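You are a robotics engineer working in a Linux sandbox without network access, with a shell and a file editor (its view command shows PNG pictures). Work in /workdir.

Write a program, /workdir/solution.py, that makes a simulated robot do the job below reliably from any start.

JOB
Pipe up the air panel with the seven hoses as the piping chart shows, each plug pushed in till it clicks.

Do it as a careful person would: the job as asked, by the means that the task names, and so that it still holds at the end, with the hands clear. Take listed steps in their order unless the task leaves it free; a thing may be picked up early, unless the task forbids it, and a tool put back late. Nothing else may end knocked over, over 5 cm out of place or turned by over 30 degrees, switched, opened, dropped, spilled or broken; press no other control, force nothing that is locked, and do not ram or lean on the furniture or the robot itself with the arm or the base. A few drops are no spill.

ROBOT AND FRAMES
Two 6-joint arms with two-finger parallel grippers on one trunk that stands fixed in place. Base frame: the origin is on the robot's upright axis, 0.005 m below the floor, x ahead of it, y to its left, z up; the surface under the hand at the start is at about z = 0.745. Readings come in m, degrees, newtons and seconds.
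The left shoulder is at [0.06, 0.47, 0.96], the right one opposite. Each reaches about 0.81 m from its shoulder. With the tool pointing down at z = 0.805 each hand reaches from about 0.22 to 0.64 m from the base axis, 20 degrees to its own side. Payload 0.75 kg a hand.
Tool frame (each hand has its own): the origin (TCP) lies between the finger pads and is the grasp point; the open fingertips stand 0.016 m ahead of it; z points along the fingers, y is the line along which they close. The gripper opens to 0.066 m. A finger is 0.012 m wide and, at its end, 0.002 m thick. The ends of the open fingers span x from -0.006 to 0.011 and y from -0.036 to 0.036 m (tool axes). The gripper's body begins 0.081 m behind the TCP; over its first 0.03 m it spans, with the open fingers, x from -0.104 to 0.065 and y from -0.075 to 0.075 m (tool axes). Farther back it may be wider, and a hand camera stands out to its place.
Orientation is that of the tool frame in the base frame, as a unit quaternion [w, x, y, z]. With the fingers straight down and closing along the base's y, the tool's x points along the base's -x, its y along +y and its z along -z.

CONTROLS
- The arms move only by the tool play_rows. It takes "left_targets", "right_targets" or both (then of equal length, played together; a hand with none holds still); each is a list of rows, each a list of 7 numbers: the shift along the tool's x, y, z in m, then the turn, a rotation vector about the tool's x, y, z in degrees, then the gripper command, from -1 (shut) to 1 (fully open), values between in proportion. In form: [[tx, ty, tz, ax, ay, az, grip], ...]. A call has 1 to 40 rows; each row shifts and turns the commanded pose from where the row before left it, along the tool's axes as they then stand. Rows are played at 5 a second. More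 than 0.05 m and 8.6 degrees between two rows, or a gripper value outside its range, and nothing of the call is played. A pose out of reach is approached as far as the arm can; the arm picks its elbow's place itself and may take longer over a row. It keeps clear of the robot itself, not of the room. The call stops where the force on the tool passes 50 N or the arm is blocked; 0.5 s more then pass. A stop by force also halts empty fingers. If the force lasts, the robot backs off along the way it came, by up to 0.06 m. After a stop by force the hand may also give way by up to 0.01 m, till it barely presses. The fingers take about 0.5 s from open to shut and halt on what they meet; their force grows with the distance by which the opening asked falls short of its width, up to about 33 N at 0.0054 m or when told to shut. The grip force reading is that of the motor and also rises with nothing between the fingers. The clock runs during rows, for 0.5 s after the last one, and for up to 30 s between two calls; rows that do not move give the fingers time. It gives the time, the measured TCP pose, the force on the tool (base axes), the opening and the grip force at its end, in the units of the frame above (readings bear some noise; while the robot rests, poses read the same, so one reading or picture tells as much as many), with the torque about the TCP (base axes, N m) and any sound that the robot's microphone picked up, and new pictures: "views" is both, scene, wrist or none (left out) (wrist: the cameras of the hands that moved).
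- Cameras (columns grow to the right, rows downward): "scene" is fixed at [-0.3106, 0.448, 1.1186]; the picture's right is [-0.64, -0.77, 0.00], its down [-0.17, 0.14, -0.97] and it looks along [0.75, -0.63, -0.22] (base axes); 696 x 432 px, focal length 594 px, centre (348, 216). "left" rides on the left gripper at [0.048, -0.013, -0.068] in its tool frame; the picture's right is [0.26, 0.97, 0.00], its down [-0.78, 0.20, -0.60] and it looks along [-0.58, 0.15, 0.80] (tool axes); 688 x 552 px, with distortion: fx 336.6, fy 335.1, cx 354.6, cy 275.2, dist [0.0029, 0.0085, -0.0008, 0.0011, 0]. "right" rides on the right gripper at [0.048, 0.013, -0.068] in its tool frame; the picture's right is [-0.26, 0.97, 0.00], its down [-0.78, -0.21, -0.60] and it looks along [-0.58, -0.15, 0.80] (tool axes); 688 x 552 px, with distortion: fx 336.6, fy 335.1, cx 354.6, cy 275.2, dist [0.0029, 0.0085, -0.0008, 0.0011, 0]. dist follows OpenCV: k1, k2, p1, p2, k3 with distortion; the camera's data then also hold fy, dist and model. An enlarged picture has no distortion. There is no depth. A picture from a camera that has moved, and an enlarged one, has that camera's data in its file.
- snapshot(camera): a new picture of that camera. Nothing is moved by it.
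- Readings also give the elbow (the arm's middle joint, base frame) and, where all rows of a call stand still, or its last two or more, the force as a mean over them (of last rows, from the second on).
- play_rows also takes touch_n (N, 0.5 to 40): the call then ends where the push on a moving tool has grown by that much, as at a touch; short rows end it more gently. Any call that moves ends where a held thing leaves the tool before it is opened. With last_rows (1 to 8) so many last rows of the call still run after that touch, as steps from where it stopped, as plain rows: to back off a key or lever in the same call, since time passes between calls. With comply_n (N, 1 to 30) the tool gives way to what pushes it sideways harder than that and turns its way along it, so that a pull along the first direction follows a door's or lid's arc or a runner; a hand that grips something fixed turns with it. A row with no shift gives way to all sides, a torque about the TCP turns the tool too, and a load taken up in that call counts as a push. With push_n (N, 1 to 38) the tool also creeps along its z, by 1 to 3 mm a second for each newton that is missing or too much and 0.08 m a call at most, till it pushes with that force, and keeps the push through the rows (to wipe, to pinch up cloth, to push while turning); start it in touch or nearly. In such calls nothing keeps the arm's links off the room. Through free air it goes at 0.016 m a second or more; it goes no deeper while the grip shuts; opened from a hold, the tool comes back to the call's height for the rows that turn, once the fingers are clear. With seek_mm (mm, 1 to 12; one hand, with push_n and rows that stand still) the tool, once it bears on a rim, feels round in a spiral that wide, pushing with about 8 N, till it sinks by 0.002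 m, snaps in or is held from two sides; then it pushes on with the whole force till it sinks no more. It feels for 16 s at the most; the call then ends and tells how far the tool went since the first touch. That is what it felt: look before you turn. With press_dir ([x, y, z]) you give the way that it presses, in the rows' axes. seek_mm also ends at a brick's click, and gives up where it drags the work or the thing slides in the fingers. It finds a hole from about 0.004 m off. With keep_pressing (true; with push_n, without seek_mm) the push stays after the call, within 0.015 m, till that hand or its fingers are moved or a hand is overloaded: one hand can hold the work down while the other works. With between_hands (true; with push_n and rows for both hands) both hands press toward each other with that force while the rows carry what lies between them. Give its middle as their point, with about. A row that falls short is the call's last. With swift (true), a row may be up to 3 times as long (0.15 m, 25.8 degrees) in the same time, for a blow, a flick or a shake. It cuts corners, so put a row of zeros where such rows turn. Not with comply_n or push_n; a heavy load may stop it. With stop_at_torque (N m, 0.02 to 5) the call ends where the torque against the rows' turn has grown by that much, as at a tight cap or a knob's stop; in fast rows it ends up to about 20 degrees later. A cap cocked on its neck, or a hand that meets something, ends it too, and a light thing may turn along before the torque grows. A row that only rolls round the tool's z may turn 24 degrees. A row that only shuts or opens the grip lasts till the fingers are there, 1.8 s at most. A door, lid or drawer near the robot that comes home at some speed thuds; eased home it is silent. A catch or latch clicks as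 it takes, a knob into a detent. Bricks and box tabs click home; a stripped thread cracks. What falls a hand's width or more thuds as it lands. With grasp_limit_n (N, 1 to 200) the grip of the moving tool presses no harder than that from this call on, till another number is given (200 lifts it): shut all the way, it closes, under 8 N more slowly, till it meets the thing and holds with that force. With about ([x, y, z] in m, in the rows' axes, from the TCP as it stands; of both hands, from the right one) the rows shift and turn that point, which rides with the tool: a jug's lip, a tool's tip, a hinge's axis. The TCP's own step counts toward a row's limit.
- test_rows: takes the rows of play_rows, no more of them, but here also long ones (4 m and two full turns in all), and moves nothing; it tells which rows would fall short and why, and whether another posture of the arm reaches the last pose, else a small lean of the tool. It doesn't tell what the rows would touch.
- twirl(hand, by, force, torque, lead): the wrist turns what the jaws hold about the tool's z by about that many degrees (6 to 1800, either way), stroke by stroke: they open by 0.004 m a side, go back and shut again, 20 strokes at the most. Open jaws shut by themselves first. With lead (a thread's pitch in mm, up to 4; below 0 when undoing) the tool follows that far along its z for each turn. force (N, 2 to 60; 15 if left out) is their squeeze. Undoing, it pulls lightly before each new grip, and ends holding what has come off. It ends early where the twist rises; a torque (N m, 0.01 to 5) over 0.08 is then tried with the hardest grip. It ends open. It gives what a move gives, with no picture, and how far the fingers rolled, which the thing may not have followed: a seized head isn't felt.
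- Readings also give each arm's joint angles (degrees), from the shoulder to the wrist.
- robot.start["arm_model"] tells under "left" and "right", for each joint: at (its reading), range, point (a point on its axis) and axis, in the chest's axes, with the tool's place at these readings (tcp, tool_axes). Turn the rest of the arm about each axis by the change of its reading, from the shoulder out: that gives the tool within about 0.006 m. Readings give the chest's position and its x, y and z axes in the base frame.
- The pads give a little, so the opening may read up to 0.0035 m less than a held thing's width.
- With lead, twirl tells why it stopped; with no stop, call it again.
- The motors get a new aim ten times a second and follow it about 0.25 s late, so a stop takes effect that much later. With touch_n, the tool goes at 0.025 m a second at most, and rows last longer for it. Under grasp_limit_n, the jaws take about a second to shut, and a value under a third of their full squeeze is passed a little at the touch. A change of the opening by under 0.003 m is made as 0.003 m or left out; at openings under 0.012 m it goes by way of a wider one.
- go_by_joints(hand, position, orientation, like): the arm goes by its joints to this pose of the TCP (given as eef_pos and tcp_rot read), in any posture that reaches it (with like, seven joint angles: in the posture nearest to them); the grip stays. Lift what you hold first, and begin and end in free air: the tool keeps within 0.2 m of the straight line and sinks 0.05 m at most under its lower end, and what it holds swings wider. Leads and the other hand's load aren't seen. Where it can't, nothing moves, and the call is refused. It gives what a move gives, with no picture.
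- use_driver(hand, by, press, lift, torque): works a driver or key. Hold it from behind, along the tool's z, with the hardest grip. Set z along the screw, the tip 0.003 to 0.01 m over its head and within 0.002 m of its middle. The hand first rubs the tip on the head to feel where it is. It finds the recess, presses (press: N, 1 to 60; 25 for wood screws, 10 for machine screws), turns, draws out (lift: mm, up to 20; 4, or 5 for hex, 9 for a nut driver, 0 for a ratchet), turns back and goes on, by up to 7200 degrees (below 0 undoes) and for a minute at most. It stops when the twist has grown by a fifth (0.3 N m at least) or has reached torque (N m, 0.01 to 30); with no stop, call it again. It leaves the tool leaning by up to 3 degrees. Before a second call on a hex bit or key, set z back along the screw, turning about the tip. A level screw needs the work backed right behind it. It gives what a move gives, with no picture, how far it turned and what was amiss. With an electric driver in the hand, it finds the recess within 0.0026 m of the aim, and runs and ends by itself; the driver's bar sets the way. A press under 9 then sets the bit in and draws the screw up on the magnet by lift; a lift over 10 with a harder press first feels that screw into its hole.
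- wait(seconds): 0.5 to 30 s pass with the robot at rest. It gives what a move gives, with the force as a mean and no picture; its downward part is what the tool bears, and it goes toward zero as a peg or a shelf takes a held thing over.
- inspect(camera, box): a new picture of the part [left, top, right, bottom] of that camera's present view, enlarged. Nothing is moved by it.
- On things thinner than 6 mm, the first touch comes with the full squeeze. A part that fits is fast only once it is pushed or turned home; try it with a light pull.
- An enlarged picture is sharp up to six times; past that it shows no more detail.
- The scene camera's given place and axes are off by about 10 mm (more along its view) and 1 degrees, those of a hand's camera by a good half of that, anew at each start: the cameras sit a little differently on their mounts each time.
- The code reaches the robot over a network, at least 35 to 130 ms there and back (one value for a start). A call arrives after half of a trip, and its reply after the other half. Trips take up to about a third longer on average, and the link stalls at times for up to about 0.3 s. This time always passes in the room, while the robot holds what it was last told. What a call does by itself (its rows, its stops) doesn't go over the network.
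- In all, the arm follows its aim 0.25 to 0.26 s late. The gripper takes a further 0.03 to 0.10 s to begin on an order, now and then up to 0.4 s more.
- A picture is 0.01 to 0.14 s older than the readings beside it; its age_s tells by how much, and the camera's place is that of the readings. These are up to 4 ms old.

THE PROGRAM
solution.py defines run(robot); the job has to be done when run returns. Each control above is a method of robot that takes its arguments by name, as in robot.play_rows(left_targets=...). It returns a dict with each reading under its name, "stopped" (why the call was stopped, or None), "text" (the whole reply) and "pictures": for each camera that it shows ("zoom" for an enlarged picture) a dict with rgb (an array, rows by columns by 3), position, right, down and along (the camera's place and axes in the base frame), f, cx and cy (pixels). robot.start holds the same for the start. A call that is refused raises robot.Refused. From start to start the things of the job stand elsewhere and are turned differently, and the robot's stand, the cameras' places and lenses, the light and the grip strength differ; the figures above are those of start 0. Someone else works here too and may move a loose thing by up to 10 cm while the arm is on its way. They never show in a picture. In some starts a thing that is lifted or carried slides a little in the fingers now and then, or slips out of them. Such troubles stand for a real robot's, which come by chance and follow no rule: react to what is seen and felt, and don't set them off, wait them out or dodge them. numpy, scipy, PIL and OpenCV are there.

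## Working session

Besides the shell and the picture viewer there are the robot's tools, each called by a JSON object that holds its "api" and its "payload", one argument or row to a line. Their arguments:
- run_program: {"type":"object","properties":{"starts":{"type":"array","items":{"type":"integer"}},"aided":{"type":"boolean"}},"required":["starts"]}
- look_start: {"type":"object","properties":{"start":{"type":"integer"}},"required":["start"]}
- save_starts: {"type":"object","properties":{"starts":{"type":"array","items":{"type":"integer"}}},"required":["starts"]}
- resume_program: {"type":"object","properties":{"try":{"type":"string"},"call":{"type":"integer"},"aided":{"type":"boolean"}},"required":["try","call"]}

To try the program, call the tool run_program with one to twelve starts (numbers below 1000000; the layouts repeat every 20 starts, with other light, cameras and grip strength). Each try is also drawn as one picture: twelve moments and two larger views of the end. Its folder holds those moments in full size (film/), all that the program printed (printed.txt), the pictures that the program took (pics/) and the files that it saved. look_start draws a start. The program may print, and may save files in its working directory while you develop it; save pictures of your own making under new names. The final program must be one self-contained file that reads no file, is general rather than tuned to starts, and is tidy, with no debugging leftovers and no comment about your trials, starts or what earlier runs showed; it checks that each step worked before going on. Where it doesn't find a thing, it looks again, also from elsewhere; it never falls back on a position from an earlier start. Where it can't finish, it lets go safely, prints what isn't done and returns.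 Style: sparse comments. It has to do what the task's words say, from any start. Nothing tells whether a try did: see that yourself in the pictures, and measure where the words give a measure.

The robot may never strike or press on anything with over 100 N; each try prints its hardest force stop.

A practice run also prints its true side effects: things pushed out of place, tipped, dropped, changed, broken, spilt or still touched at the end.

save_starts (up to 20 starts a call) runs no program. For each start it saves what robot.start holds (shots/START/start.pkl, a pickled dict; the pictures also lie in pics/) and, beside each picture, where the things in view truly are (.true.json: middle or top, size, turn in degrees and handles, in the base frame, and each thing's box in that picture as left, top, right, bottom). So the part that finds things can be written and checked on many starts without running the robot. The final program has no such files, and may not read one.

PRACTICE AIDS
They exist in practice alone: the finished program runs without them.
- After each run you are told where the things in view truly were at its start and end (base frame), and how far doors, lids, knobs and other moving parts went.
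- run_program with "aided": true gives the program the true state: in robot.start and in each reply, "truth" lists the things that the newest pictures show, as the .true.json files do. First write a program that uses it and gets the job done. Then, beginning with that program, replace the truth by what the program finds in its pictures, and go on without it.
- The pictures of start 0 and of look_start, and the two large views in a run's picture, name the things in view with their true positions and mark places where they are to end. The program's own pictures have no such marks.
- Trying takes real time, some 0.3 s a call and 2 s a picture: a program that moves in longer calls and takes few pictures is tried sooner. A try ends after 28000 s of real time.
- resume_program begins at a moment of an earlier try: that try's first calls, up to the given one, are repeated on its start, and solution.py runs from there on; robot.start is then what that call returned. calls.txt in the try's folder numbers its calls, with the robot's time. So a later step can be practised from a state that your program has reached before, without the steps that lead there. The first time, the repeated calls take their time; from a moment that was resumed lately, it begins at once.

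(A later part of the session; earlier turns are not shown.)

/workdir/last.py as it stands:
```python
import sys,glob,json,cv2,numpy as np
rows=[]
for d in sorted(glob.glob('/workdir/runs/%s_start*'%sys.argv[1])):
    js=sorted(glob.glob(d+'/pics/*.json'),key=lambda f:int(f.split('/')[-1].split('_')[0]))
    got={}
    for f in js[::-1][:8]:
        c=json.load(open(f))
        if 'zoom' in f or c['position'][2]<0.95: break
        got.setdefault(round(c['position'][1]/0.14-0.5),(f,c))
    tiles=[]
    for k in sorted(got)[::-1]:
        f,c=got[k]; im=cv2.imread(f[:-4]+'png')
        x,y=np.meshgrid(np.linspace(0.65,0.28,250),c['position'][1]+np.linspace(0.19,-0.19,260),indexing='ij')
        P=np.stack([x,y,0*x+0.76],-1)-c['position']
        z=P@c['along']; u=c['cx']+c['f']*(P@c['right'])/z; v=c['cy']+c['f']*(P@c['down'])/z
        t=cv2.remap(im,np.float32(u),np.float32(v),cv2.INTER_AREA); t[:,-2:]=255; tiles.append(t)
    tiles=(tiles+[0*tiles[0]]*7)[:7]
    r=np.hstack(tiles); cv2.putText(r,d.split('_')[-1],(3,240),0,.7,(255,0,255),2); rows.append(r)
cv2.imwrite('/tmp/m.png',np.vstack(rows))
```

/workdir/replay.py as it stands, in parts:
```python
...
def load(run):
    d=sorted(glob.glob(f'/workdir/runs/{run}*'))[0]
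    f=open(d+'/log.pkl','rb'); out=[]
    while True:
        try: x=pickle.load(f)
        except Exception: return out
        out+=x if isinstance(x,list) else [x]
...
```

View /tmp/m.png

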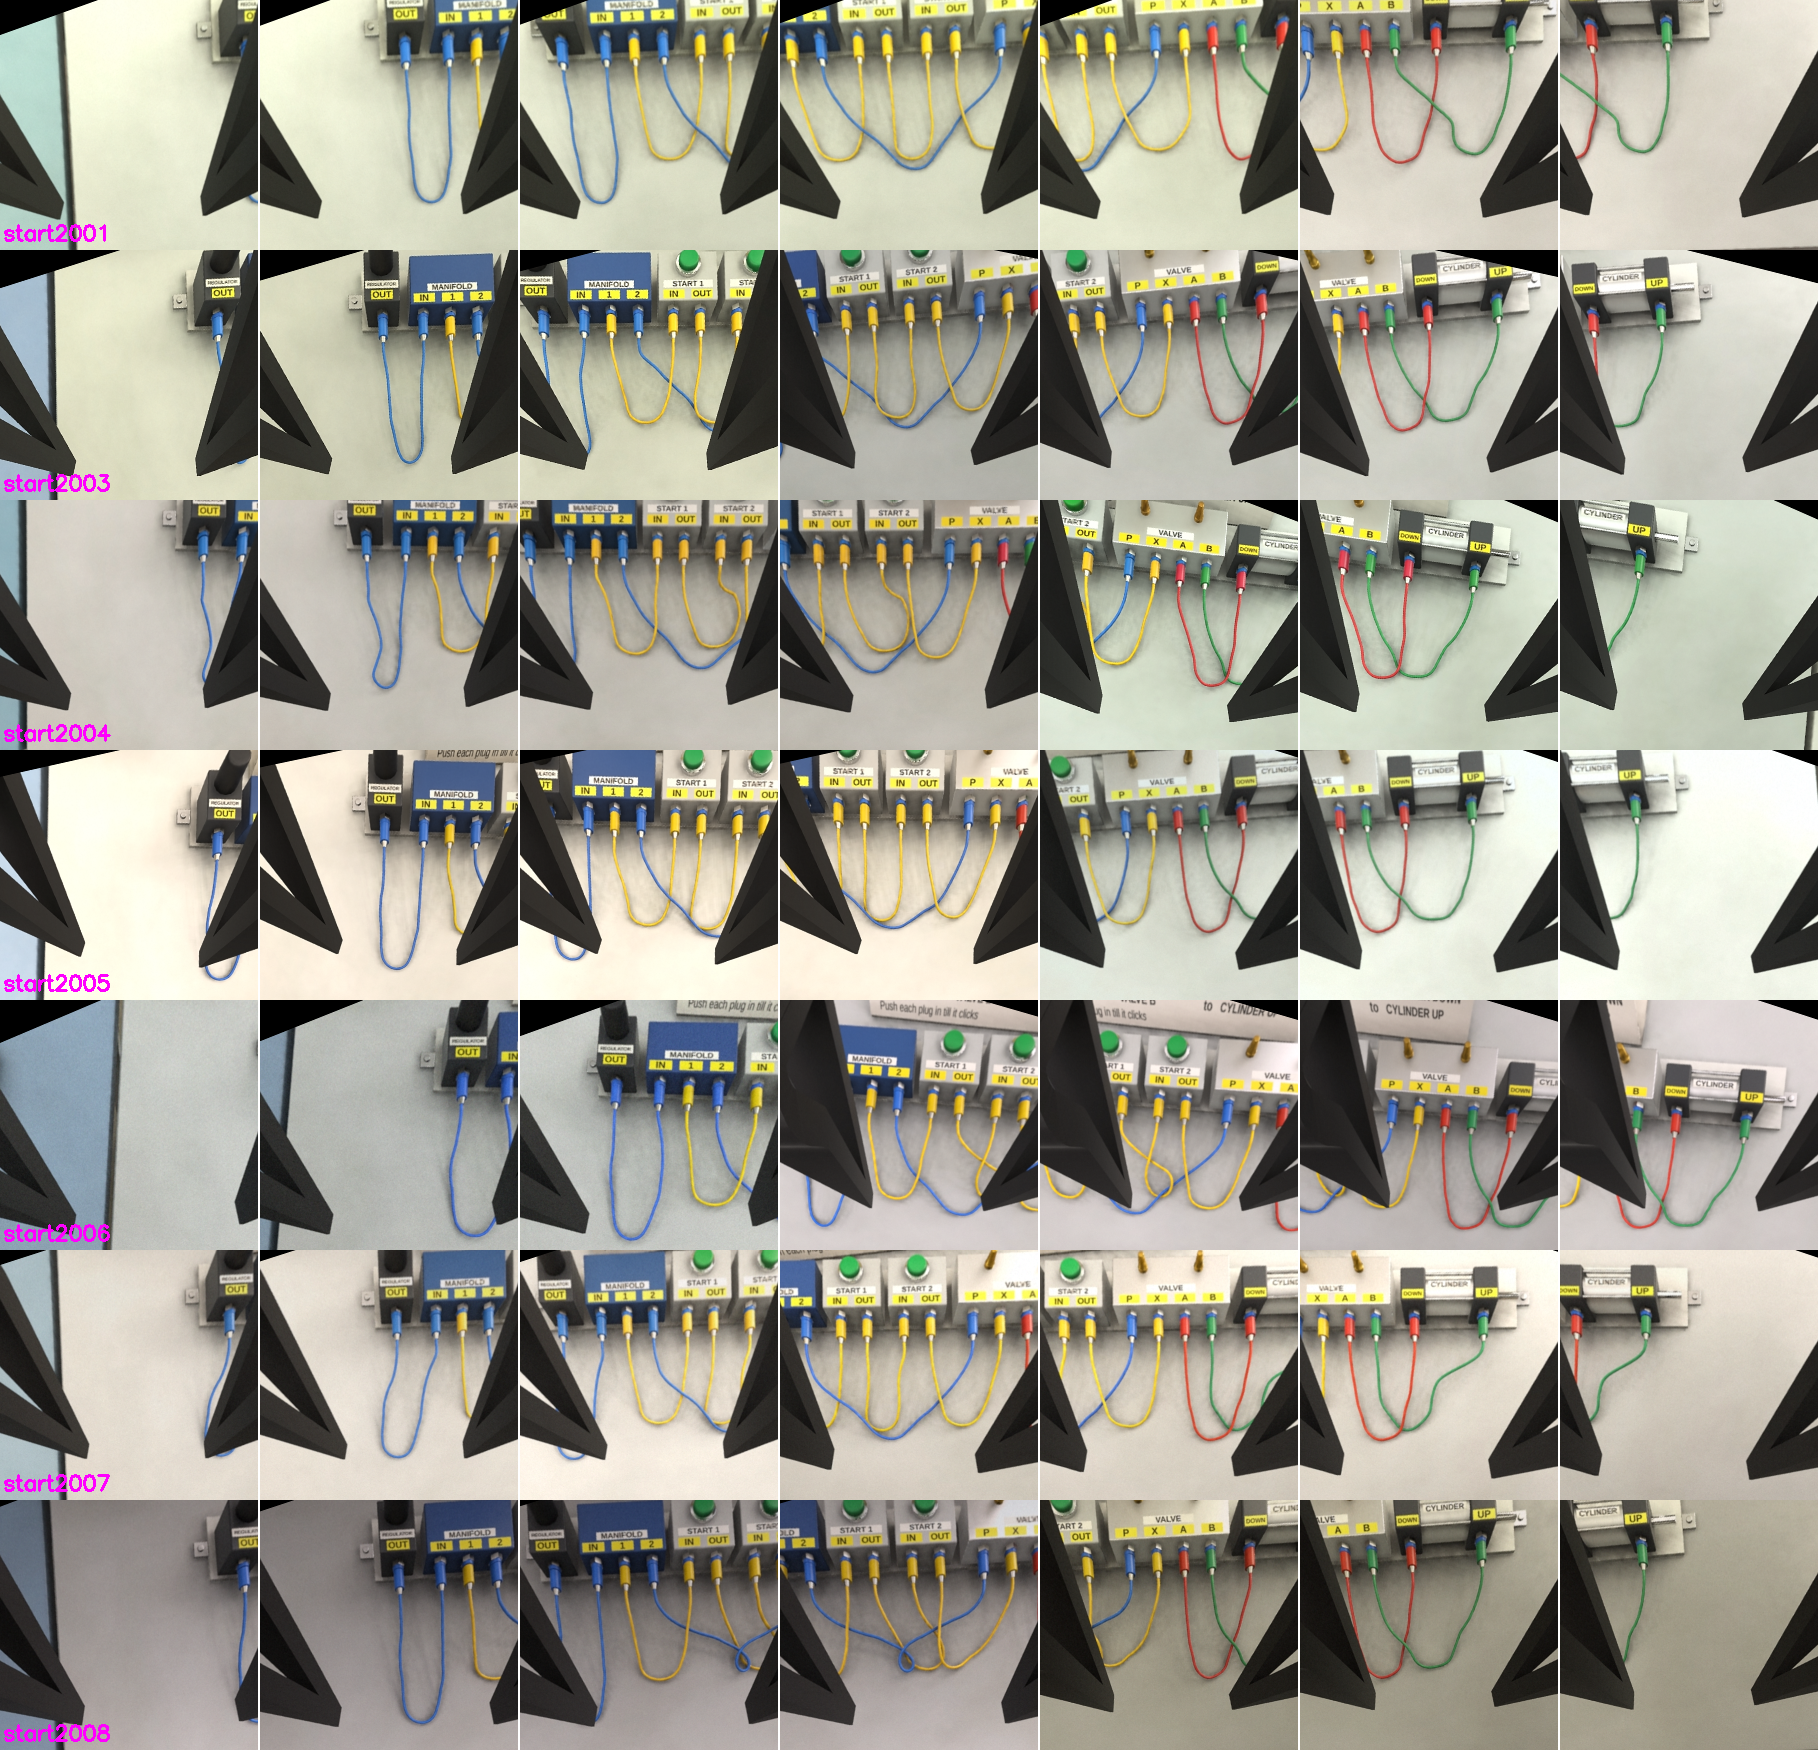

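{"api": "run_program", "payload": {
  "starts": [2009,2010,2011,2012,2013,2014,2015]
}}

```text
start 2009: the program ran to its end; ended at 1343 s after 667 calls; force stops 0; side effects: none; picture: runs/034_start2009/film.png
truly, at the start (base frame, m): blue hose middle [0.379, 0.185, 0.739]; blue plug middle [0.51, 0.219, 0.743], turned -80.0 degrees; blue plug middle [0.476, 0.161, 0.743], turned -90.0 degrees; blue hose middle [0.279, 0.32, 0.739]; blue plug middle [0.39, 0.356, 0.743], turned -80.0 degrees; blue plug middle [0.399, 0.31, 0.743], turned -82.0 degrees; yellow hose middle [0.378, 0.353, 0.739]; yellow plug middle [0.438, 0.426, 0.743], turned -54.0 degrees; yellow plug middle [0.466, 0.387, 0.743], turned -54.0 degrees; yellow hose middle [0.435, -0.017, 0.739]; yellow plug middle [0.528, -0.06, 0.743], turned -117.0 degrees; yellow plug middle [0.47, -0.098, 0.743], turned -139.0 degrees; yellow hose middle [0.415, 0.274, 0.739]; yellow plug middle [0.505, 0.339, 0.743], turned -62.0 degrees; yellow plug middle [0.499, 0.238, 0.743], turned -87.0 degrees; red hose middle [0.308, -0.173, 0.74]
truly, at the end (base frame, m): blue hose middle [0.434, 0.208, 0.751]; blue plug middle [0.515, 0.344, 0.767], turned -83.0 degrees; blue plug middle [0.545, 0.101, 0.767], turned -84.0 degrees; blue hose middle [0.387, 0.446, 0.751]; blue plug middle [0.505, 0.422, 0.768], turned -83.0 degrees; yellow hose middle [0.428, 0.325, 0.752]; yellow plug middle [0.51, 0.383, 0.767], turned -83.0 degrees; yellow hose middle [0.456, 0.103, 0.756]; yellow plug middle [0.537, 0.162, 0.767], turned -83.0 degrees; yellow plug middle [0.549, 0.062, 0.767], turned -83.0 degrees; yellow hose middle [0.44, 0.217, 0.753]; yellow plug middle [0.526, 0.255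, 0.767], turned -83.0 degrees; yellow plug middle [0.533, 0.201, 0.767], turned -83.0 degrees; red hose middle [0.462, -0.032, 0.761]; red plug middle [0.553, 0.023, 0.767], turned -83.0 degrees; red plug middle [0.566, -0.072, 0.767], turned -84.0 degrees
Clicked home: the blue hose from REGULATOR OUT to MANIFOLD IN
Clicked home: the blue hose from MANIFOLD 2 to VALVE P
Clicked home: the yellow hose from MANIFOLD 1 to START 1 IN
Clicked home: the yellow hose from START 1 OUT to START 2 IN
Clicked home: the yellow hose from START 2 OUT to VALVE X
Clicked home: the red hose from VALVE A to CYLINDER DOWN
Clicked home: the green hose from VALVE B to CYLINDER UP

start 2010: the program ran to its end; ended at 1016 s after 531 calls; force stops 0; side effects: none; picture: runs/034_start2010/film.png
truly, at the start (base frame, m): blue hose middle [0.41, -0.075, 0.75]; blue plug middle [0.522, -0.112, 0.754], turned -120.0 degrees; blue plug middle [0.499, -0.153, 0.754], turned -119.0 degrees; blue hose middle [0.398, 0.084, 0.752]; blue plug middle [0.461, 0.047, 0.754], turned -126.0 degrees; blue plug middle [0.537, 0.064, 0.754], turned -96.0 degrees; yellow hose middle [0.437, 0.169, 0.75]; yellow plug middle [0.538, 0.22, 0.754], turned -80.0 degrees; yellow plug middle [0.509, 0.104, 0.754], turned -97.0 degrees; yellow hose middle [0.405, -0.319, 0.75]; yellow plug middle [0.514, -0.322, 0.754], turned -101.0 degrees; yellow plug middle [0.469, -0.354, 0.754], turned -85.0 degrees; yellow hose middle [0.39, -0.063, 0.753]; yellow plug middle [0.5, -0.06, 0.754], turned -83.0 degrees; yellow plug middle [0.449, -0.101, 0.754], turned -90.0 degrees; red hose middle [0.42, -0.505, 0.75]
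truly, at the end (base frame, m): blue hose middle [0.463, -0.061, 0.764]; blue plug middle [0.561, 0.062, 0.778], turned -89.0 degrees; blue plug middle [0.563, -0.177, 0.778], turned -90.0 degrees; blue hose middle [0.446, 0.178, 0.763]; blue plug middle [0.559, 0.196, 0.778], turned -89.0 degrees; blue plug middle [0.559, 0.139, 0.778], turned -89.0 degrees; yellow hose middle [0.472, 0.052, 0.768]; yellow plug middle [0.56, 0.1, 0.778], turned -89.0 degrees; yellow plug middle [0.56, 0.012, 0.778], turned -90.0 degrees; yellow hose middle [0.475, -0.168, 0.766]; yellow plug middle [0.562, -0.117, 0.778], turned -89.0 degrees; yellow plug middle [0.564, -0.216, 0.778], turned -89.0 degrees; yellow hose middle [0.473, -0.04, 0.768]; yellow plug middle [0.56, -0.026, 0.778], turned -90.0 degrees; yellow plug middle [0.562, -0.079, 0.778], turned -90.0 degrees; red hose middle [0.466, -0.302, 0.764]
Clicked home: the blue hose from REGULATOR OUT to MANIFOLD IN
Clicked home: the blue hose from MANIFOLD 2 to VALVE P
Clicked home: the yellow hose from MANIFOLD 1 to START 1 IN
Clicked home: the yellow hose from START 1 OUT to START 2 IN
Clicked home: the yellow hose from START 2 OUT to VALVE X
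Clicked home: the red hose from VALVE A to CYLINDER DOWN
Clicked home: the green hose from VALVE B to CYLINDER UP

start 2011: the program ran to its end; ended at 1006 s after 524 calls; force stops 0; side effects: none; picture: runs/034_start2011/film.png
truly, at the start (base frame, m): blue hose middle [0.373, -0.055, 0.742]; blue plug middle [0.488, -0.066, 0.745], turned -104.0 degrees; blue plug middle [0.477, -0.112, 0.745], turned -105.0 degrees; blue hose middle [0.408, 0.16, 0.741]; blue plug middle [0.518, 0.152, 0.745], turned -121.0 degrees; blue plug middle [0.519, 0.112, 0.745], turned -96.0 degrees; yellow hose middle [0.391, 0.305, 0.741]; yellow plug middle [0.479, 0.307, 0.745], turned -130.0 degrees; yellow plug middle [0.459, 0.222, 0.745], turned -130.0 degrees; yellow hose middle [0.346, -0.164, 0.742]; yellow plug middle [0.416, -0.188, 0.745], turned -155.0 degrees; yellow plug middle [0.406, -0.251, 0.745], turned -143.0 degrees; yellow hose middle [0.415, -0.03, 0.741]; yellow plug middle [0.456, 0.048, 0.745], turned -53.0 degrees; yellow plug middle [0.52, -0.016, 0.745], turned -86.0 degrees; red hose middle [0.435, -0.337, 0.741]
truly, at the end (base frame, m): blue hose middle [0.445, -0.021, 0.753]; blue plug middle [0.536, 0.102, 0.768], turned -86.0 degrees; blue plug middle [0.553, -0.13, 0.768], turned -87.0 degrees; blue hose middle [0.415, 0.191, 0.753]; blue plug middle [0.526, 0.232, 0.768], turned -86.0 degrees; blue plug middle [0.531, 0.176, 0.768], turned -86.0 degrees; yellow hose middle [0.45, 0.086, 0.756]; yellow plug middle [0.533, 0.139, 0.768], turned -86.0 degrees; yellow plug middle [0.54, 0.054, 0.768], turned -86.0 degrees; yellow hose middle [0.465, -0.13, 0.755]; yellow plug middle [0.549, -0.072, 0.768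], turned -85.0 degrees; yellow plug middle [0.555, -0.168, 0.768], turned -86.0 degrees; yellow hose middle [0.466, -0.04, 0.76]; yellow plug middle [0.542, 0.017, 0.768], turned 93.0 degrees; yellow plug middle [0.545, -0.035, 0.768], turned -85.0 degrees; red hose middle [0.476, -0.287, 0.753]
Clicked home: the blue hose from REGULATOR OUT to MANIFOLD IN
Clicked home: the blue hose from MANIFOLD 2 to VALVE P
Clicked home: the yellow hose from MANIFOLD 1 to START 1 IN
Clicked home: the yellow hose from START 1 OUT to START 2 IN
Clicked home: the yellow hose from START 2 OUT to VALVE X
Clicked home: the red hose from VALVE A to CYLINDER DOWN
Clicked home: the green hose from VALVE B to CYLINDER UP

start 2012: the program ran to its end; ended at 1039 s after 539 calls; force stops 0; side effects: none; picture: runs/034_start2012/film.png
truly, at the start (base frame, m): blue hose middle [0.411, 0.045, 0.742]; blue plug middle [0.499, 0.111, 0.745], turned -76.0 degrees; blue plug middle [0.538, 0.06, 0.745], turned -69.0 degrees; blue hose middle [0.409, 0.247, 0.742]; blue plug middle [0.481, 0.333, 0.745], turned -33.0 degrees; blue plug middle [0.521, 0.296, 0.745], turned -56.0 degrees; yellow hose middle [0.319, 0.33, 0.742]; yellow plug middle [0.374, 0.418, 0.745], turned -47.0 degrees; yellow plug middle [0.418, 0.325, 0.745], turned -72.0 degrees; yellow hose middle [0.444, -0.106, 0.742]; yellow plug middle [0.501, -0.043, 0.745], turned -82.0 degrees; yellow plug middle [0.554, -0.11, 0.745], turned -80.0 degrees; yellow hose middle [0.427, 0.155, 0.742]; yellow plug middle [0.466, 0.24, 0.745], turned -47.0 degrees; yellow plug middle [0.526, 0.185, 0.745], turned -61.0 degrees; red hose middle [0.45, -0.328, 0.742]
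truly, at the end (base frame, m): blue hose middle [0.442, 0.177, 0.754]; blue plug middle [0.531, 0.304, 0.769], turned -85.0 degrees; blue plug middle [0.55, 0.066, 0.769], turned -86.0 degrees; blue hose middle [0.408, 0.415, 0.754]; blue plug middle [0.52, 0.437, 0.769], turned -85.0 degrees; blue plug middle [0.524, 0.38, 0.77], turned -86.0 degrees; yellow hose middle [0.444, 0.29, 0.755]; yellow plug middle [0.528, 0.342, 0.77], turned -85.0 degrees; yellow plug middle [0.535, 0.254, 0.769], turned -86.0 degrees; yellow hose middle [0.462, 0.067, 0.76]; yellow plug middle [0.546, 0.126, 0.769], turned -85.0 degrees; yellow plug middle [0.554, 0.028, 0.769], turned -85.0 degrees; yellow hose middle [0.451, 0.18, 0.757]; yellow plug middle [0.537, 0.216, 0.77], turned -85.0 degrees; yellow plug middle [0.543, 0.164, 0.769], turned -85.0 degrees; red hose middle [0.462, -0.06, 0.759]
Clicked home: the blue hose from REGULATOR OUT to MANIFOLD IN
Clicked home: the blue hose from MANIFOLD 2 to VALVE P
Clicked home: the yellow hose from MANIFOLD 1 to START 1 IN
Clicked home: the yellow hose from START 1 OUT to START 2 IN
Clicked home: the yellow hose from START 2 OUT to VALVE X
Clicked home: the red hose from VALVE A to CYLINDER DOWN
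Clicked home: the green hose from VALVE B to CYLINDER UP

start 2013: the program ran to its end; ended at 1158 s after 614 calls; force stops 0; side effects: none; picture: runs/034_start2013/film.png
truly, at the start (base frame, m): blue hose middle [0.346, 0.104, 0.735]; blue plug middle [0.471, 0.095, 0.739], turned -113.0 degrees; blue plug middle [0.443, 0.084, 0.739], turned -79.0 degrees; blue hose middle [0.366, 0.207, 0.735]; blue plug middle [0.424, 0.311, 0.739], turned -38.0 degrees; blue plug middle [0.463, 0.273, 0.739], turned -35.0 degrees; yellow hose middle [0.407, 0.353, 0.735]; yellow plug middle [0.475, 0.421, 0.739], turned -42.0 degrees; yellow plug middle [0.504, 0.336, 0.739], turned -87.0 degrees; yellow hose middle [0.346, -0.16, 0.737]; yellow plug middle [0.379, -0.077, 0.739], turned -17.0 degrees; yellow plug middle [0.347, -0.074, 0.739], turned 6.0 degrees; yellow hose middle [0.421, 0.15, 0.736]; yellow plug middle [0.507, 0.188, 0.739], turned -85.0 degrees; yellow plug middle [0.51, 0.139, 0.739], turned -84.0 degrees; red hose middle [0.419, -0.239, 0.735]
truly, at the end (base frame, m): blue hose middle [0.445, 0.174, 0.747]; blue plug middle [0.538, 0.299, 0.762], turned -86.0 degrees; blue hose middle [0.418, 0.4, 0.748]; blue plug middle [0.531, 0.429, 0.762], turned -87.0 degrees; blue plug middle [0.534, 0.373, 0.762], turned -87.0 degrees; yellow hose middle [0.451, 0.292, 0.747]; yellow plug middle [0.536, 0.336, 0.762], turned -87.0 degrees; yellow plug middle [0.54, 0.251, 0.762], turned -87.0 degrees; yellow hose middle [0.462, 0.078, 0.753]; yellow plug middle [0.547, 0.127, 0.762], turned -87.0 degrees; yellow plug middle [0.552, 0.032, 0.762], turned -86.0 degrees; yellow hose middle [0.455, 0.189, 0.752]; yellow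 plug middle [0.541, 0.214, 0.762], turned -87.0 degrees; yellow plug middle [0.545, 0.164, 0.762], turned -88.0 degrees; red hose middle [0.458, -0.052, 0.752]; red plug middle [0.554, -0.005, 0.762], turned -87.0 degrees
Clicked home: the blue hose from REGULATOR OUT to MANIFOLD IN
Clicked home: the blue hose from MANIFOLD 2 to VALVE P
Clicked home: the yellow hose from MANIFOLD 1 to START 1 IN
Clicked home: the yellow hose from START 1 OUT to START 2 IN
Clicked home: the yellow hose from START 2 OUT to VALVE X
Clicked home: the red hose from VALVE A to CYLINDER DOWN
Clicked home: the green hose from VALVE B to CYLINDER UP

start 2014: the program ran to its end; ended at 1167 s after 639 calls; force stops 0; side effects: none; picture: runs/034_start2014/film.png
truly, at the start (base frame, m): blue hose middle [0.342, -0.184, 0.735]; blue plug middle [0.443, -0.153, 0.739], turned -77.0 degrees; blue plug middle [0.47, -0.195, 0.739], turned -94.0 degrees; blue hose middle [0.41, 0.184, 0.735]; blue plug middle [0.513, 0.124, 0.739], turned -135.0 degrees; blue plug middle [0.446, 0.062, 0.739], turned -162.0 degrees; yellow hose middle [0.287, 0.077, 0.735]; yellow plug middle [0.333, 0.161, 0.739], turned -36.0 degrees; yellow plug middle [0.359, 0.13, 0.739], turned -43.0 degrees; yellow hose middle [0.315, -0.279, 0.739]; yellow plug middle [0.422, -0.309, 0.739], turned -113.0 degrees; yellow plug middle [0.346, -0.361, 0.739], turned -130.0 degrees; yellow hose middle [0.349, -0.029, 0.735]; yellow plug middle [0.406, 0.048, 0.739], turned -50.0 degrees; yellow plug middle [0.455, -0.041, 0.739], turned -89.0 degrees; red hose middle [0.327, -0.373, 0.735]
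truly, at the end (base frame, m): blue hose middle [0.402, -0.057, 0.75]; blue plug middle [0.51, 0.052, 0.763], turned -95.0 degrees; blue hose middle [0.404, 0.159, 0.747]; blue plug middle [0.521, 0.186, 0.763], turned -94.0 degrees; blue plug middle [0.516, 0.128, 0.763], turned -95.0 degrees; yellow hose middle [0.42, 0.05, 0.75]; yellow plug middle [0.512, 0.09, 0.763], turned -94.0 degrees; yellow plug middle [0.505, 0.002, 0.763], turned -95.0 degrees; yellow hose middle [0.403, -0.169, 0.75]; yellow plug middle [0.485, -0.226, 0.764], turned -95.0 degrees; yellow hose middle [0.411, -0.05, 0.751]; yellow plug middle [0.502, -0.037, 0.763], turned -95.0 degrees; yellow plug middle [0.497, -0.089, 0.763], turned -95.0 degrees; red hose middle [0.381, -0.305, 0.748]; red plug middle [0.483, -0.265, 0.763], turned -95.0 degrees; red plug middle [0.475, -0.358, 0.763], turned -95.0 degrees
Clicked home: the blue hose from REGULATOR OUT to MANIFOLD IN
Clicked home: the blue hose from MANIFOLD 2 to VALVE P
Clicked home: the yellow hose from MANIFOLD 1 to START 1 IN
Clicked home: the yellow hose from START 1 OUT to START 2 IN
Clicked home: the yellow hose from START 2 OUT to VALVE X
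Clicked home: the red hose from VALVE A to CYLINDER DOWN
Clicked home: the green hose from VALVE B to CYLINDER UP

start 2015: the program ran to its end; ended at 1276 s after 652 calls; force stops 0; side effects: none; picture: runs/034_start2015/film.png
truly, at the start (base frame, m): blue hose middle [0.316, 0.145, 0.743]; blue plug middle [0.44, 0.149, 0.747], turned -77.0 degrees; blue plug middle [0.413, 0.103, 0.747], turned -90.0 degrees; blue hose middle [0.275, 0.284, 0.743]; blue plug middle [0.382, 0.299, 0.747], turned -99.0 degrees; blue plug middle [0.397, 0.273, 0.747], turned -85.0 degrees; yellow hose middle [0.435, 0.343, 0.743]; yellow plug middle [0.515, 0.364, 0.747], turned -63.0 degrees; yellow plug middle [0.507, 0.274, 0.747], turned -93.0 degrees; yellow hose middle [0.378, -0.04, 0.745]; yellow plug middle [0.449, -0.057, 0.747], turned -122.0 degrees; yellow plug middle [0.476, -0.041, 0.747], turned -90.0 degrees; yellow hose middle [0.406, 0.23, 0.745]; yellow plug middle [0.494, 0.196, 0.747], turned -116.0 degrees; yellow plug middle [0.484, 0.219, 0.747], turned -89.0 degrees; red hose middle [0.44, -0.302, 0.744]
truly, at the end (base frame, m): blue hose middle [0.438, 0.205, 0.754]; blue plug middle [0.524, 0.33, 0.77], turned -83.0 degrees; blue plug middle [0.55, 0.101, 0.769], turned -84.0 degrees; blue hose middle [0.405, 0.395, 0.753]; blue plug middle [0.508, 0.458, 0.77], turned -83.0 degrees; blue plug middle [0.514, 0.403, 0.769], turned -83.0 degrees; yellow hose middle [0.442, 0.337, 0.756]; yellow plug middle [0.518, 0.367, 0.77], turned -78.0 degrees; yellow plug middle [0.529, 0.282, 0.77], turned -83.0 degrees; yellow hose middle [0.478, 0.114, 0.763]; yellow plug middle [0.543, 0.158, 0.77], turned -83.0 degrees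; yellow plug middle [0.555, 0.064, 0.77], turned -84.0 degrees; yellow hose middle [0.448, 0.21, 0.758]; yellow plug middle [0.534, 0.246, 0.77], turned -83.0 degrees; yellow plug middle [0.539, 0.195, 0.77], turned -83.0 degrees; red hose middle [0.467, -0.028, 0.76]
Trying again: the fingers don't hold the right thing
Trying again: the fingers don't hold the right thing
Trying again: the fingers don't hold the right thing
Trying again: the fingers don't hold the right thing
Clicked home: the blue hose from REGULATOR OUT to MANIFOLD IN
Clicked home: the blue hose from MANIFOLD 2 to VALVE P
Clicked home: the yellow hose from MANIFOLD 1 to START 1 IN
Clicked home: the yellow hose from START 1 OUT to START 2 IN
Clicked home: the yellow hose from START 2 OUT to VALVE X
Clicked home: the red hose from VALVE A to CYLINDER DOWN
Clicked home: the green hose from VALVE B to CYLINDER UP
```

```bash
cd /workdir; python last.py 034
```

```text
(no output)
```

View /tmp/m.png

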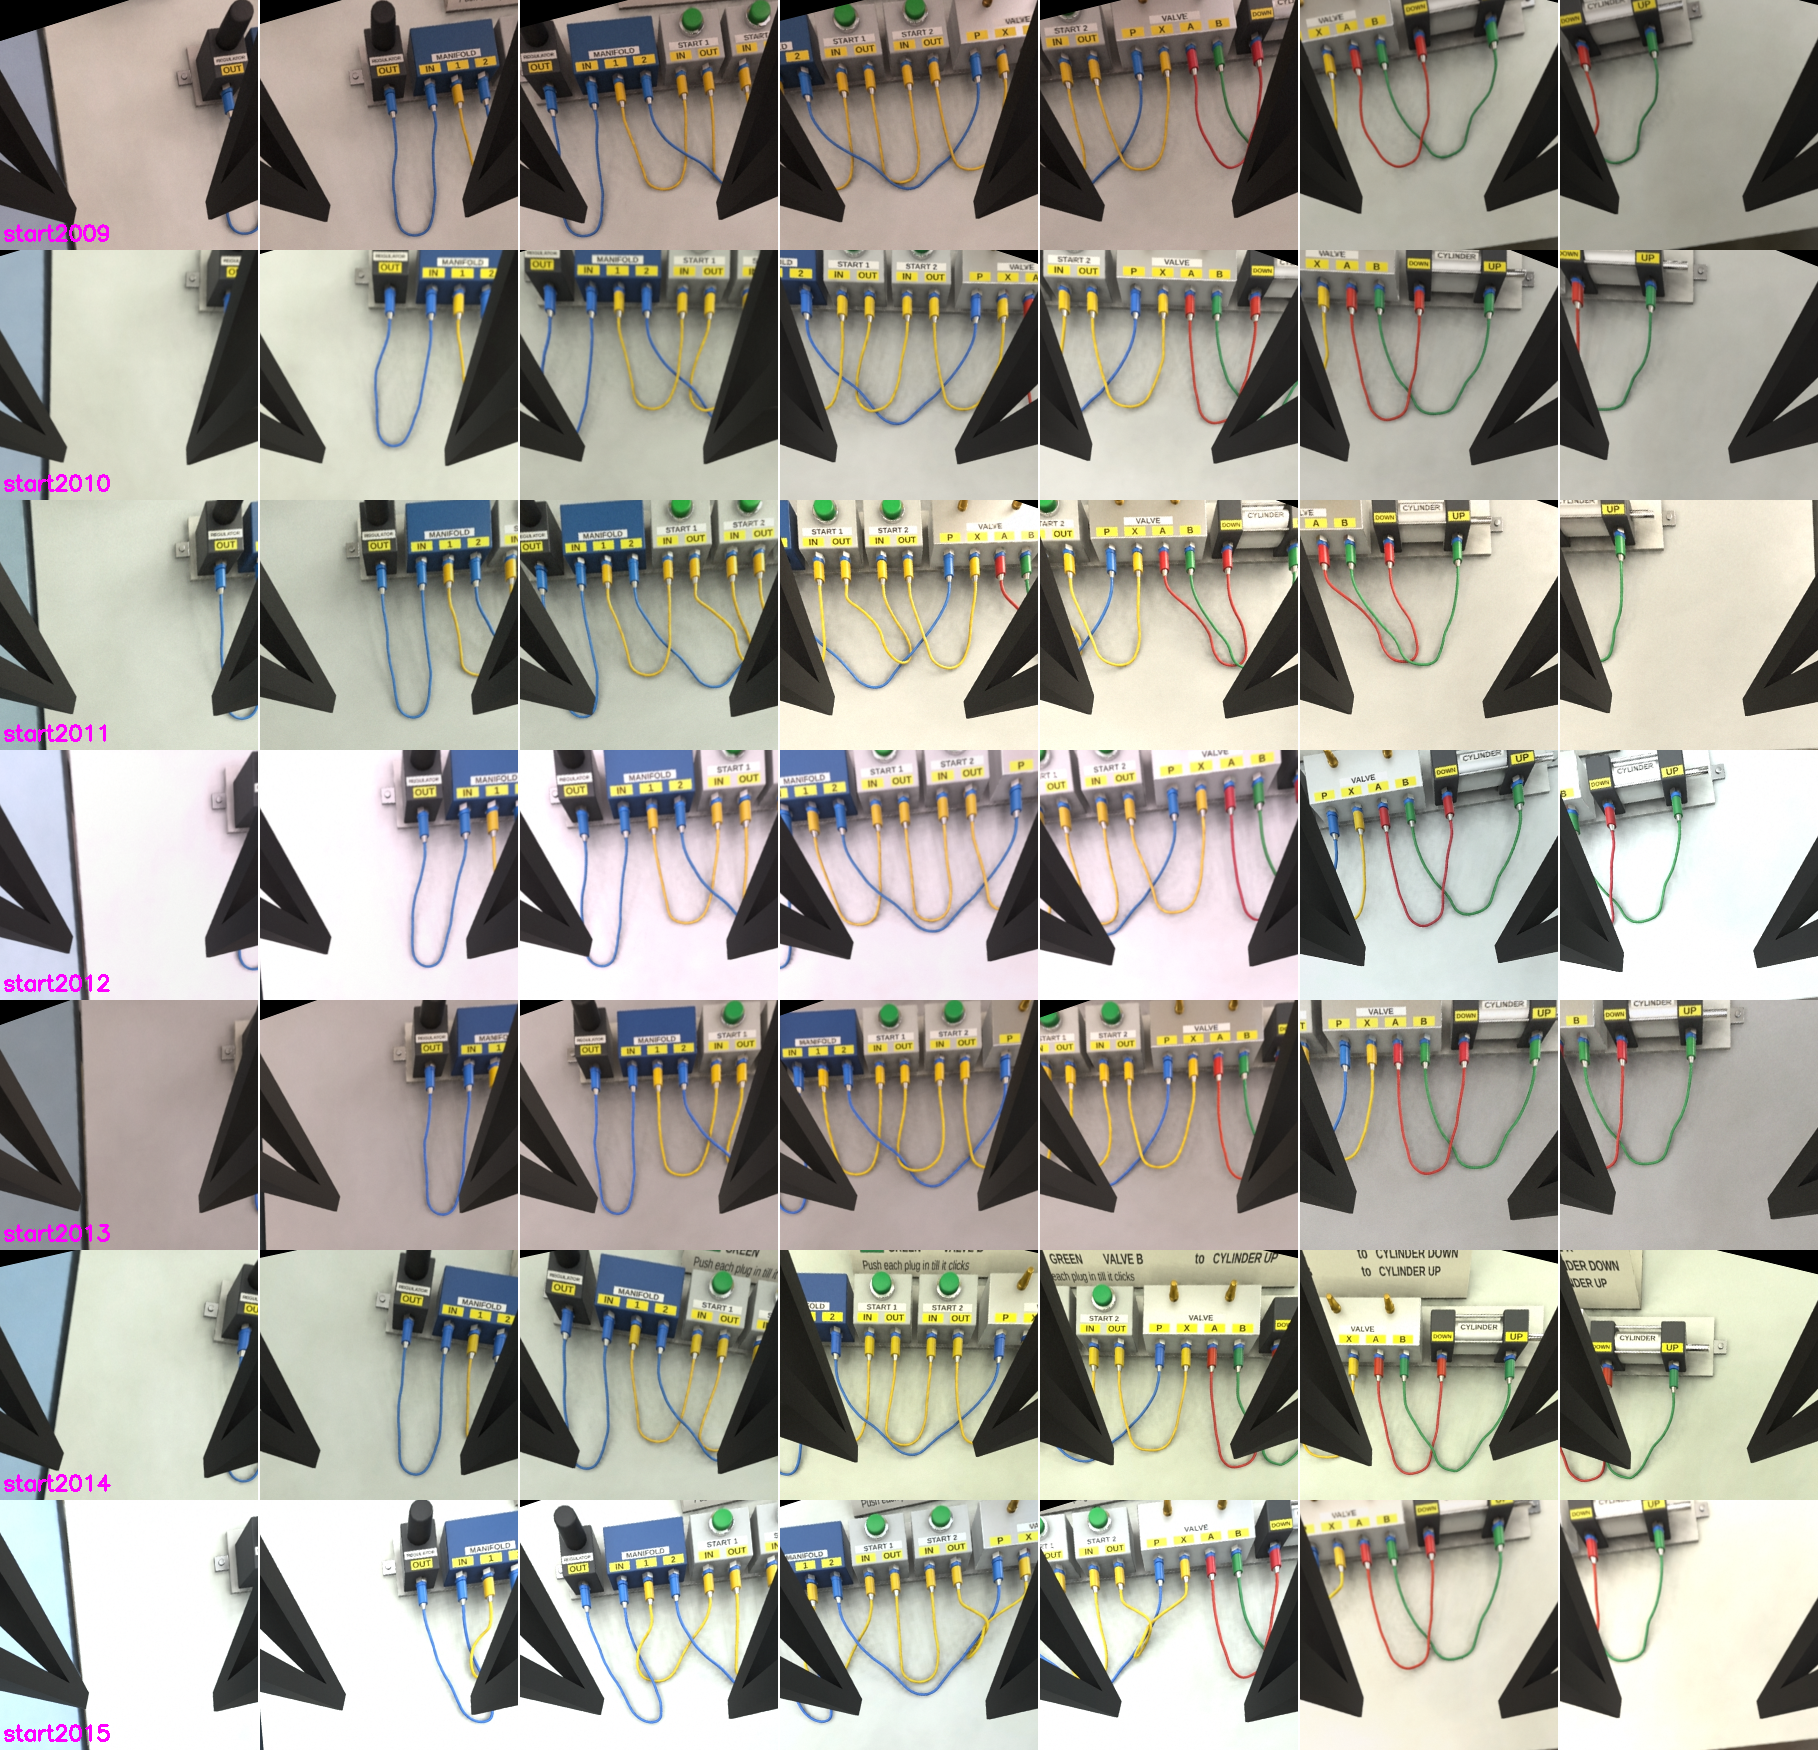

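```bash
cd /workdir; cat > /tmp/q.py <<'E'
import sys,glob,json,cv2,numpy as np
d='/workdir/runs/034_start2015'
js=sorted(glob.glob(d+'/pics/*.json'),key=lambda f:int(f.split('/')[-1].split('_')[0]))
T=[]
for f in js:
    c=json.load(open(f))
    if 'zoom' in f or 'left' not in f or c['position'][2]<0.95 or abs(c['position'][1]-0.35)>0.05: continue
    P=np.array([0.518,0.367,0.77])-c['position']; z=P@c['along']; u=c['cx']+c['f']*(P@c['right'])/z; v=c['cy']+c['f']*(P@c['down'])/z
    im=cv2.imread(f[:-4]+'png'); t=cv2.getRectSubPix(im,(120,90),(u,v))[::-1,::-1]
    t=cv2.resize(t,None,fx=3.2,fy=3.2,interpolation=cv2.INTER_CUBIC); cv2.putText(t,f.split('/')[-1][:3],(3,280),0,.7,(255,0,255),2); T.append(t)
print(len(T)); T=T[-20:]; T+=[0*T[0]]*(-len(T)%5)
cv2.imwrite('/tmp/m.png',np.vstack([np.hstack(T[i:i+5]) for i in range(0,len(T),5)]))
E
python /tmp/q.py; grep -v "play_rows$\|inspect$" runs/034_start2015/calls.txt | head
```

```text
29
```

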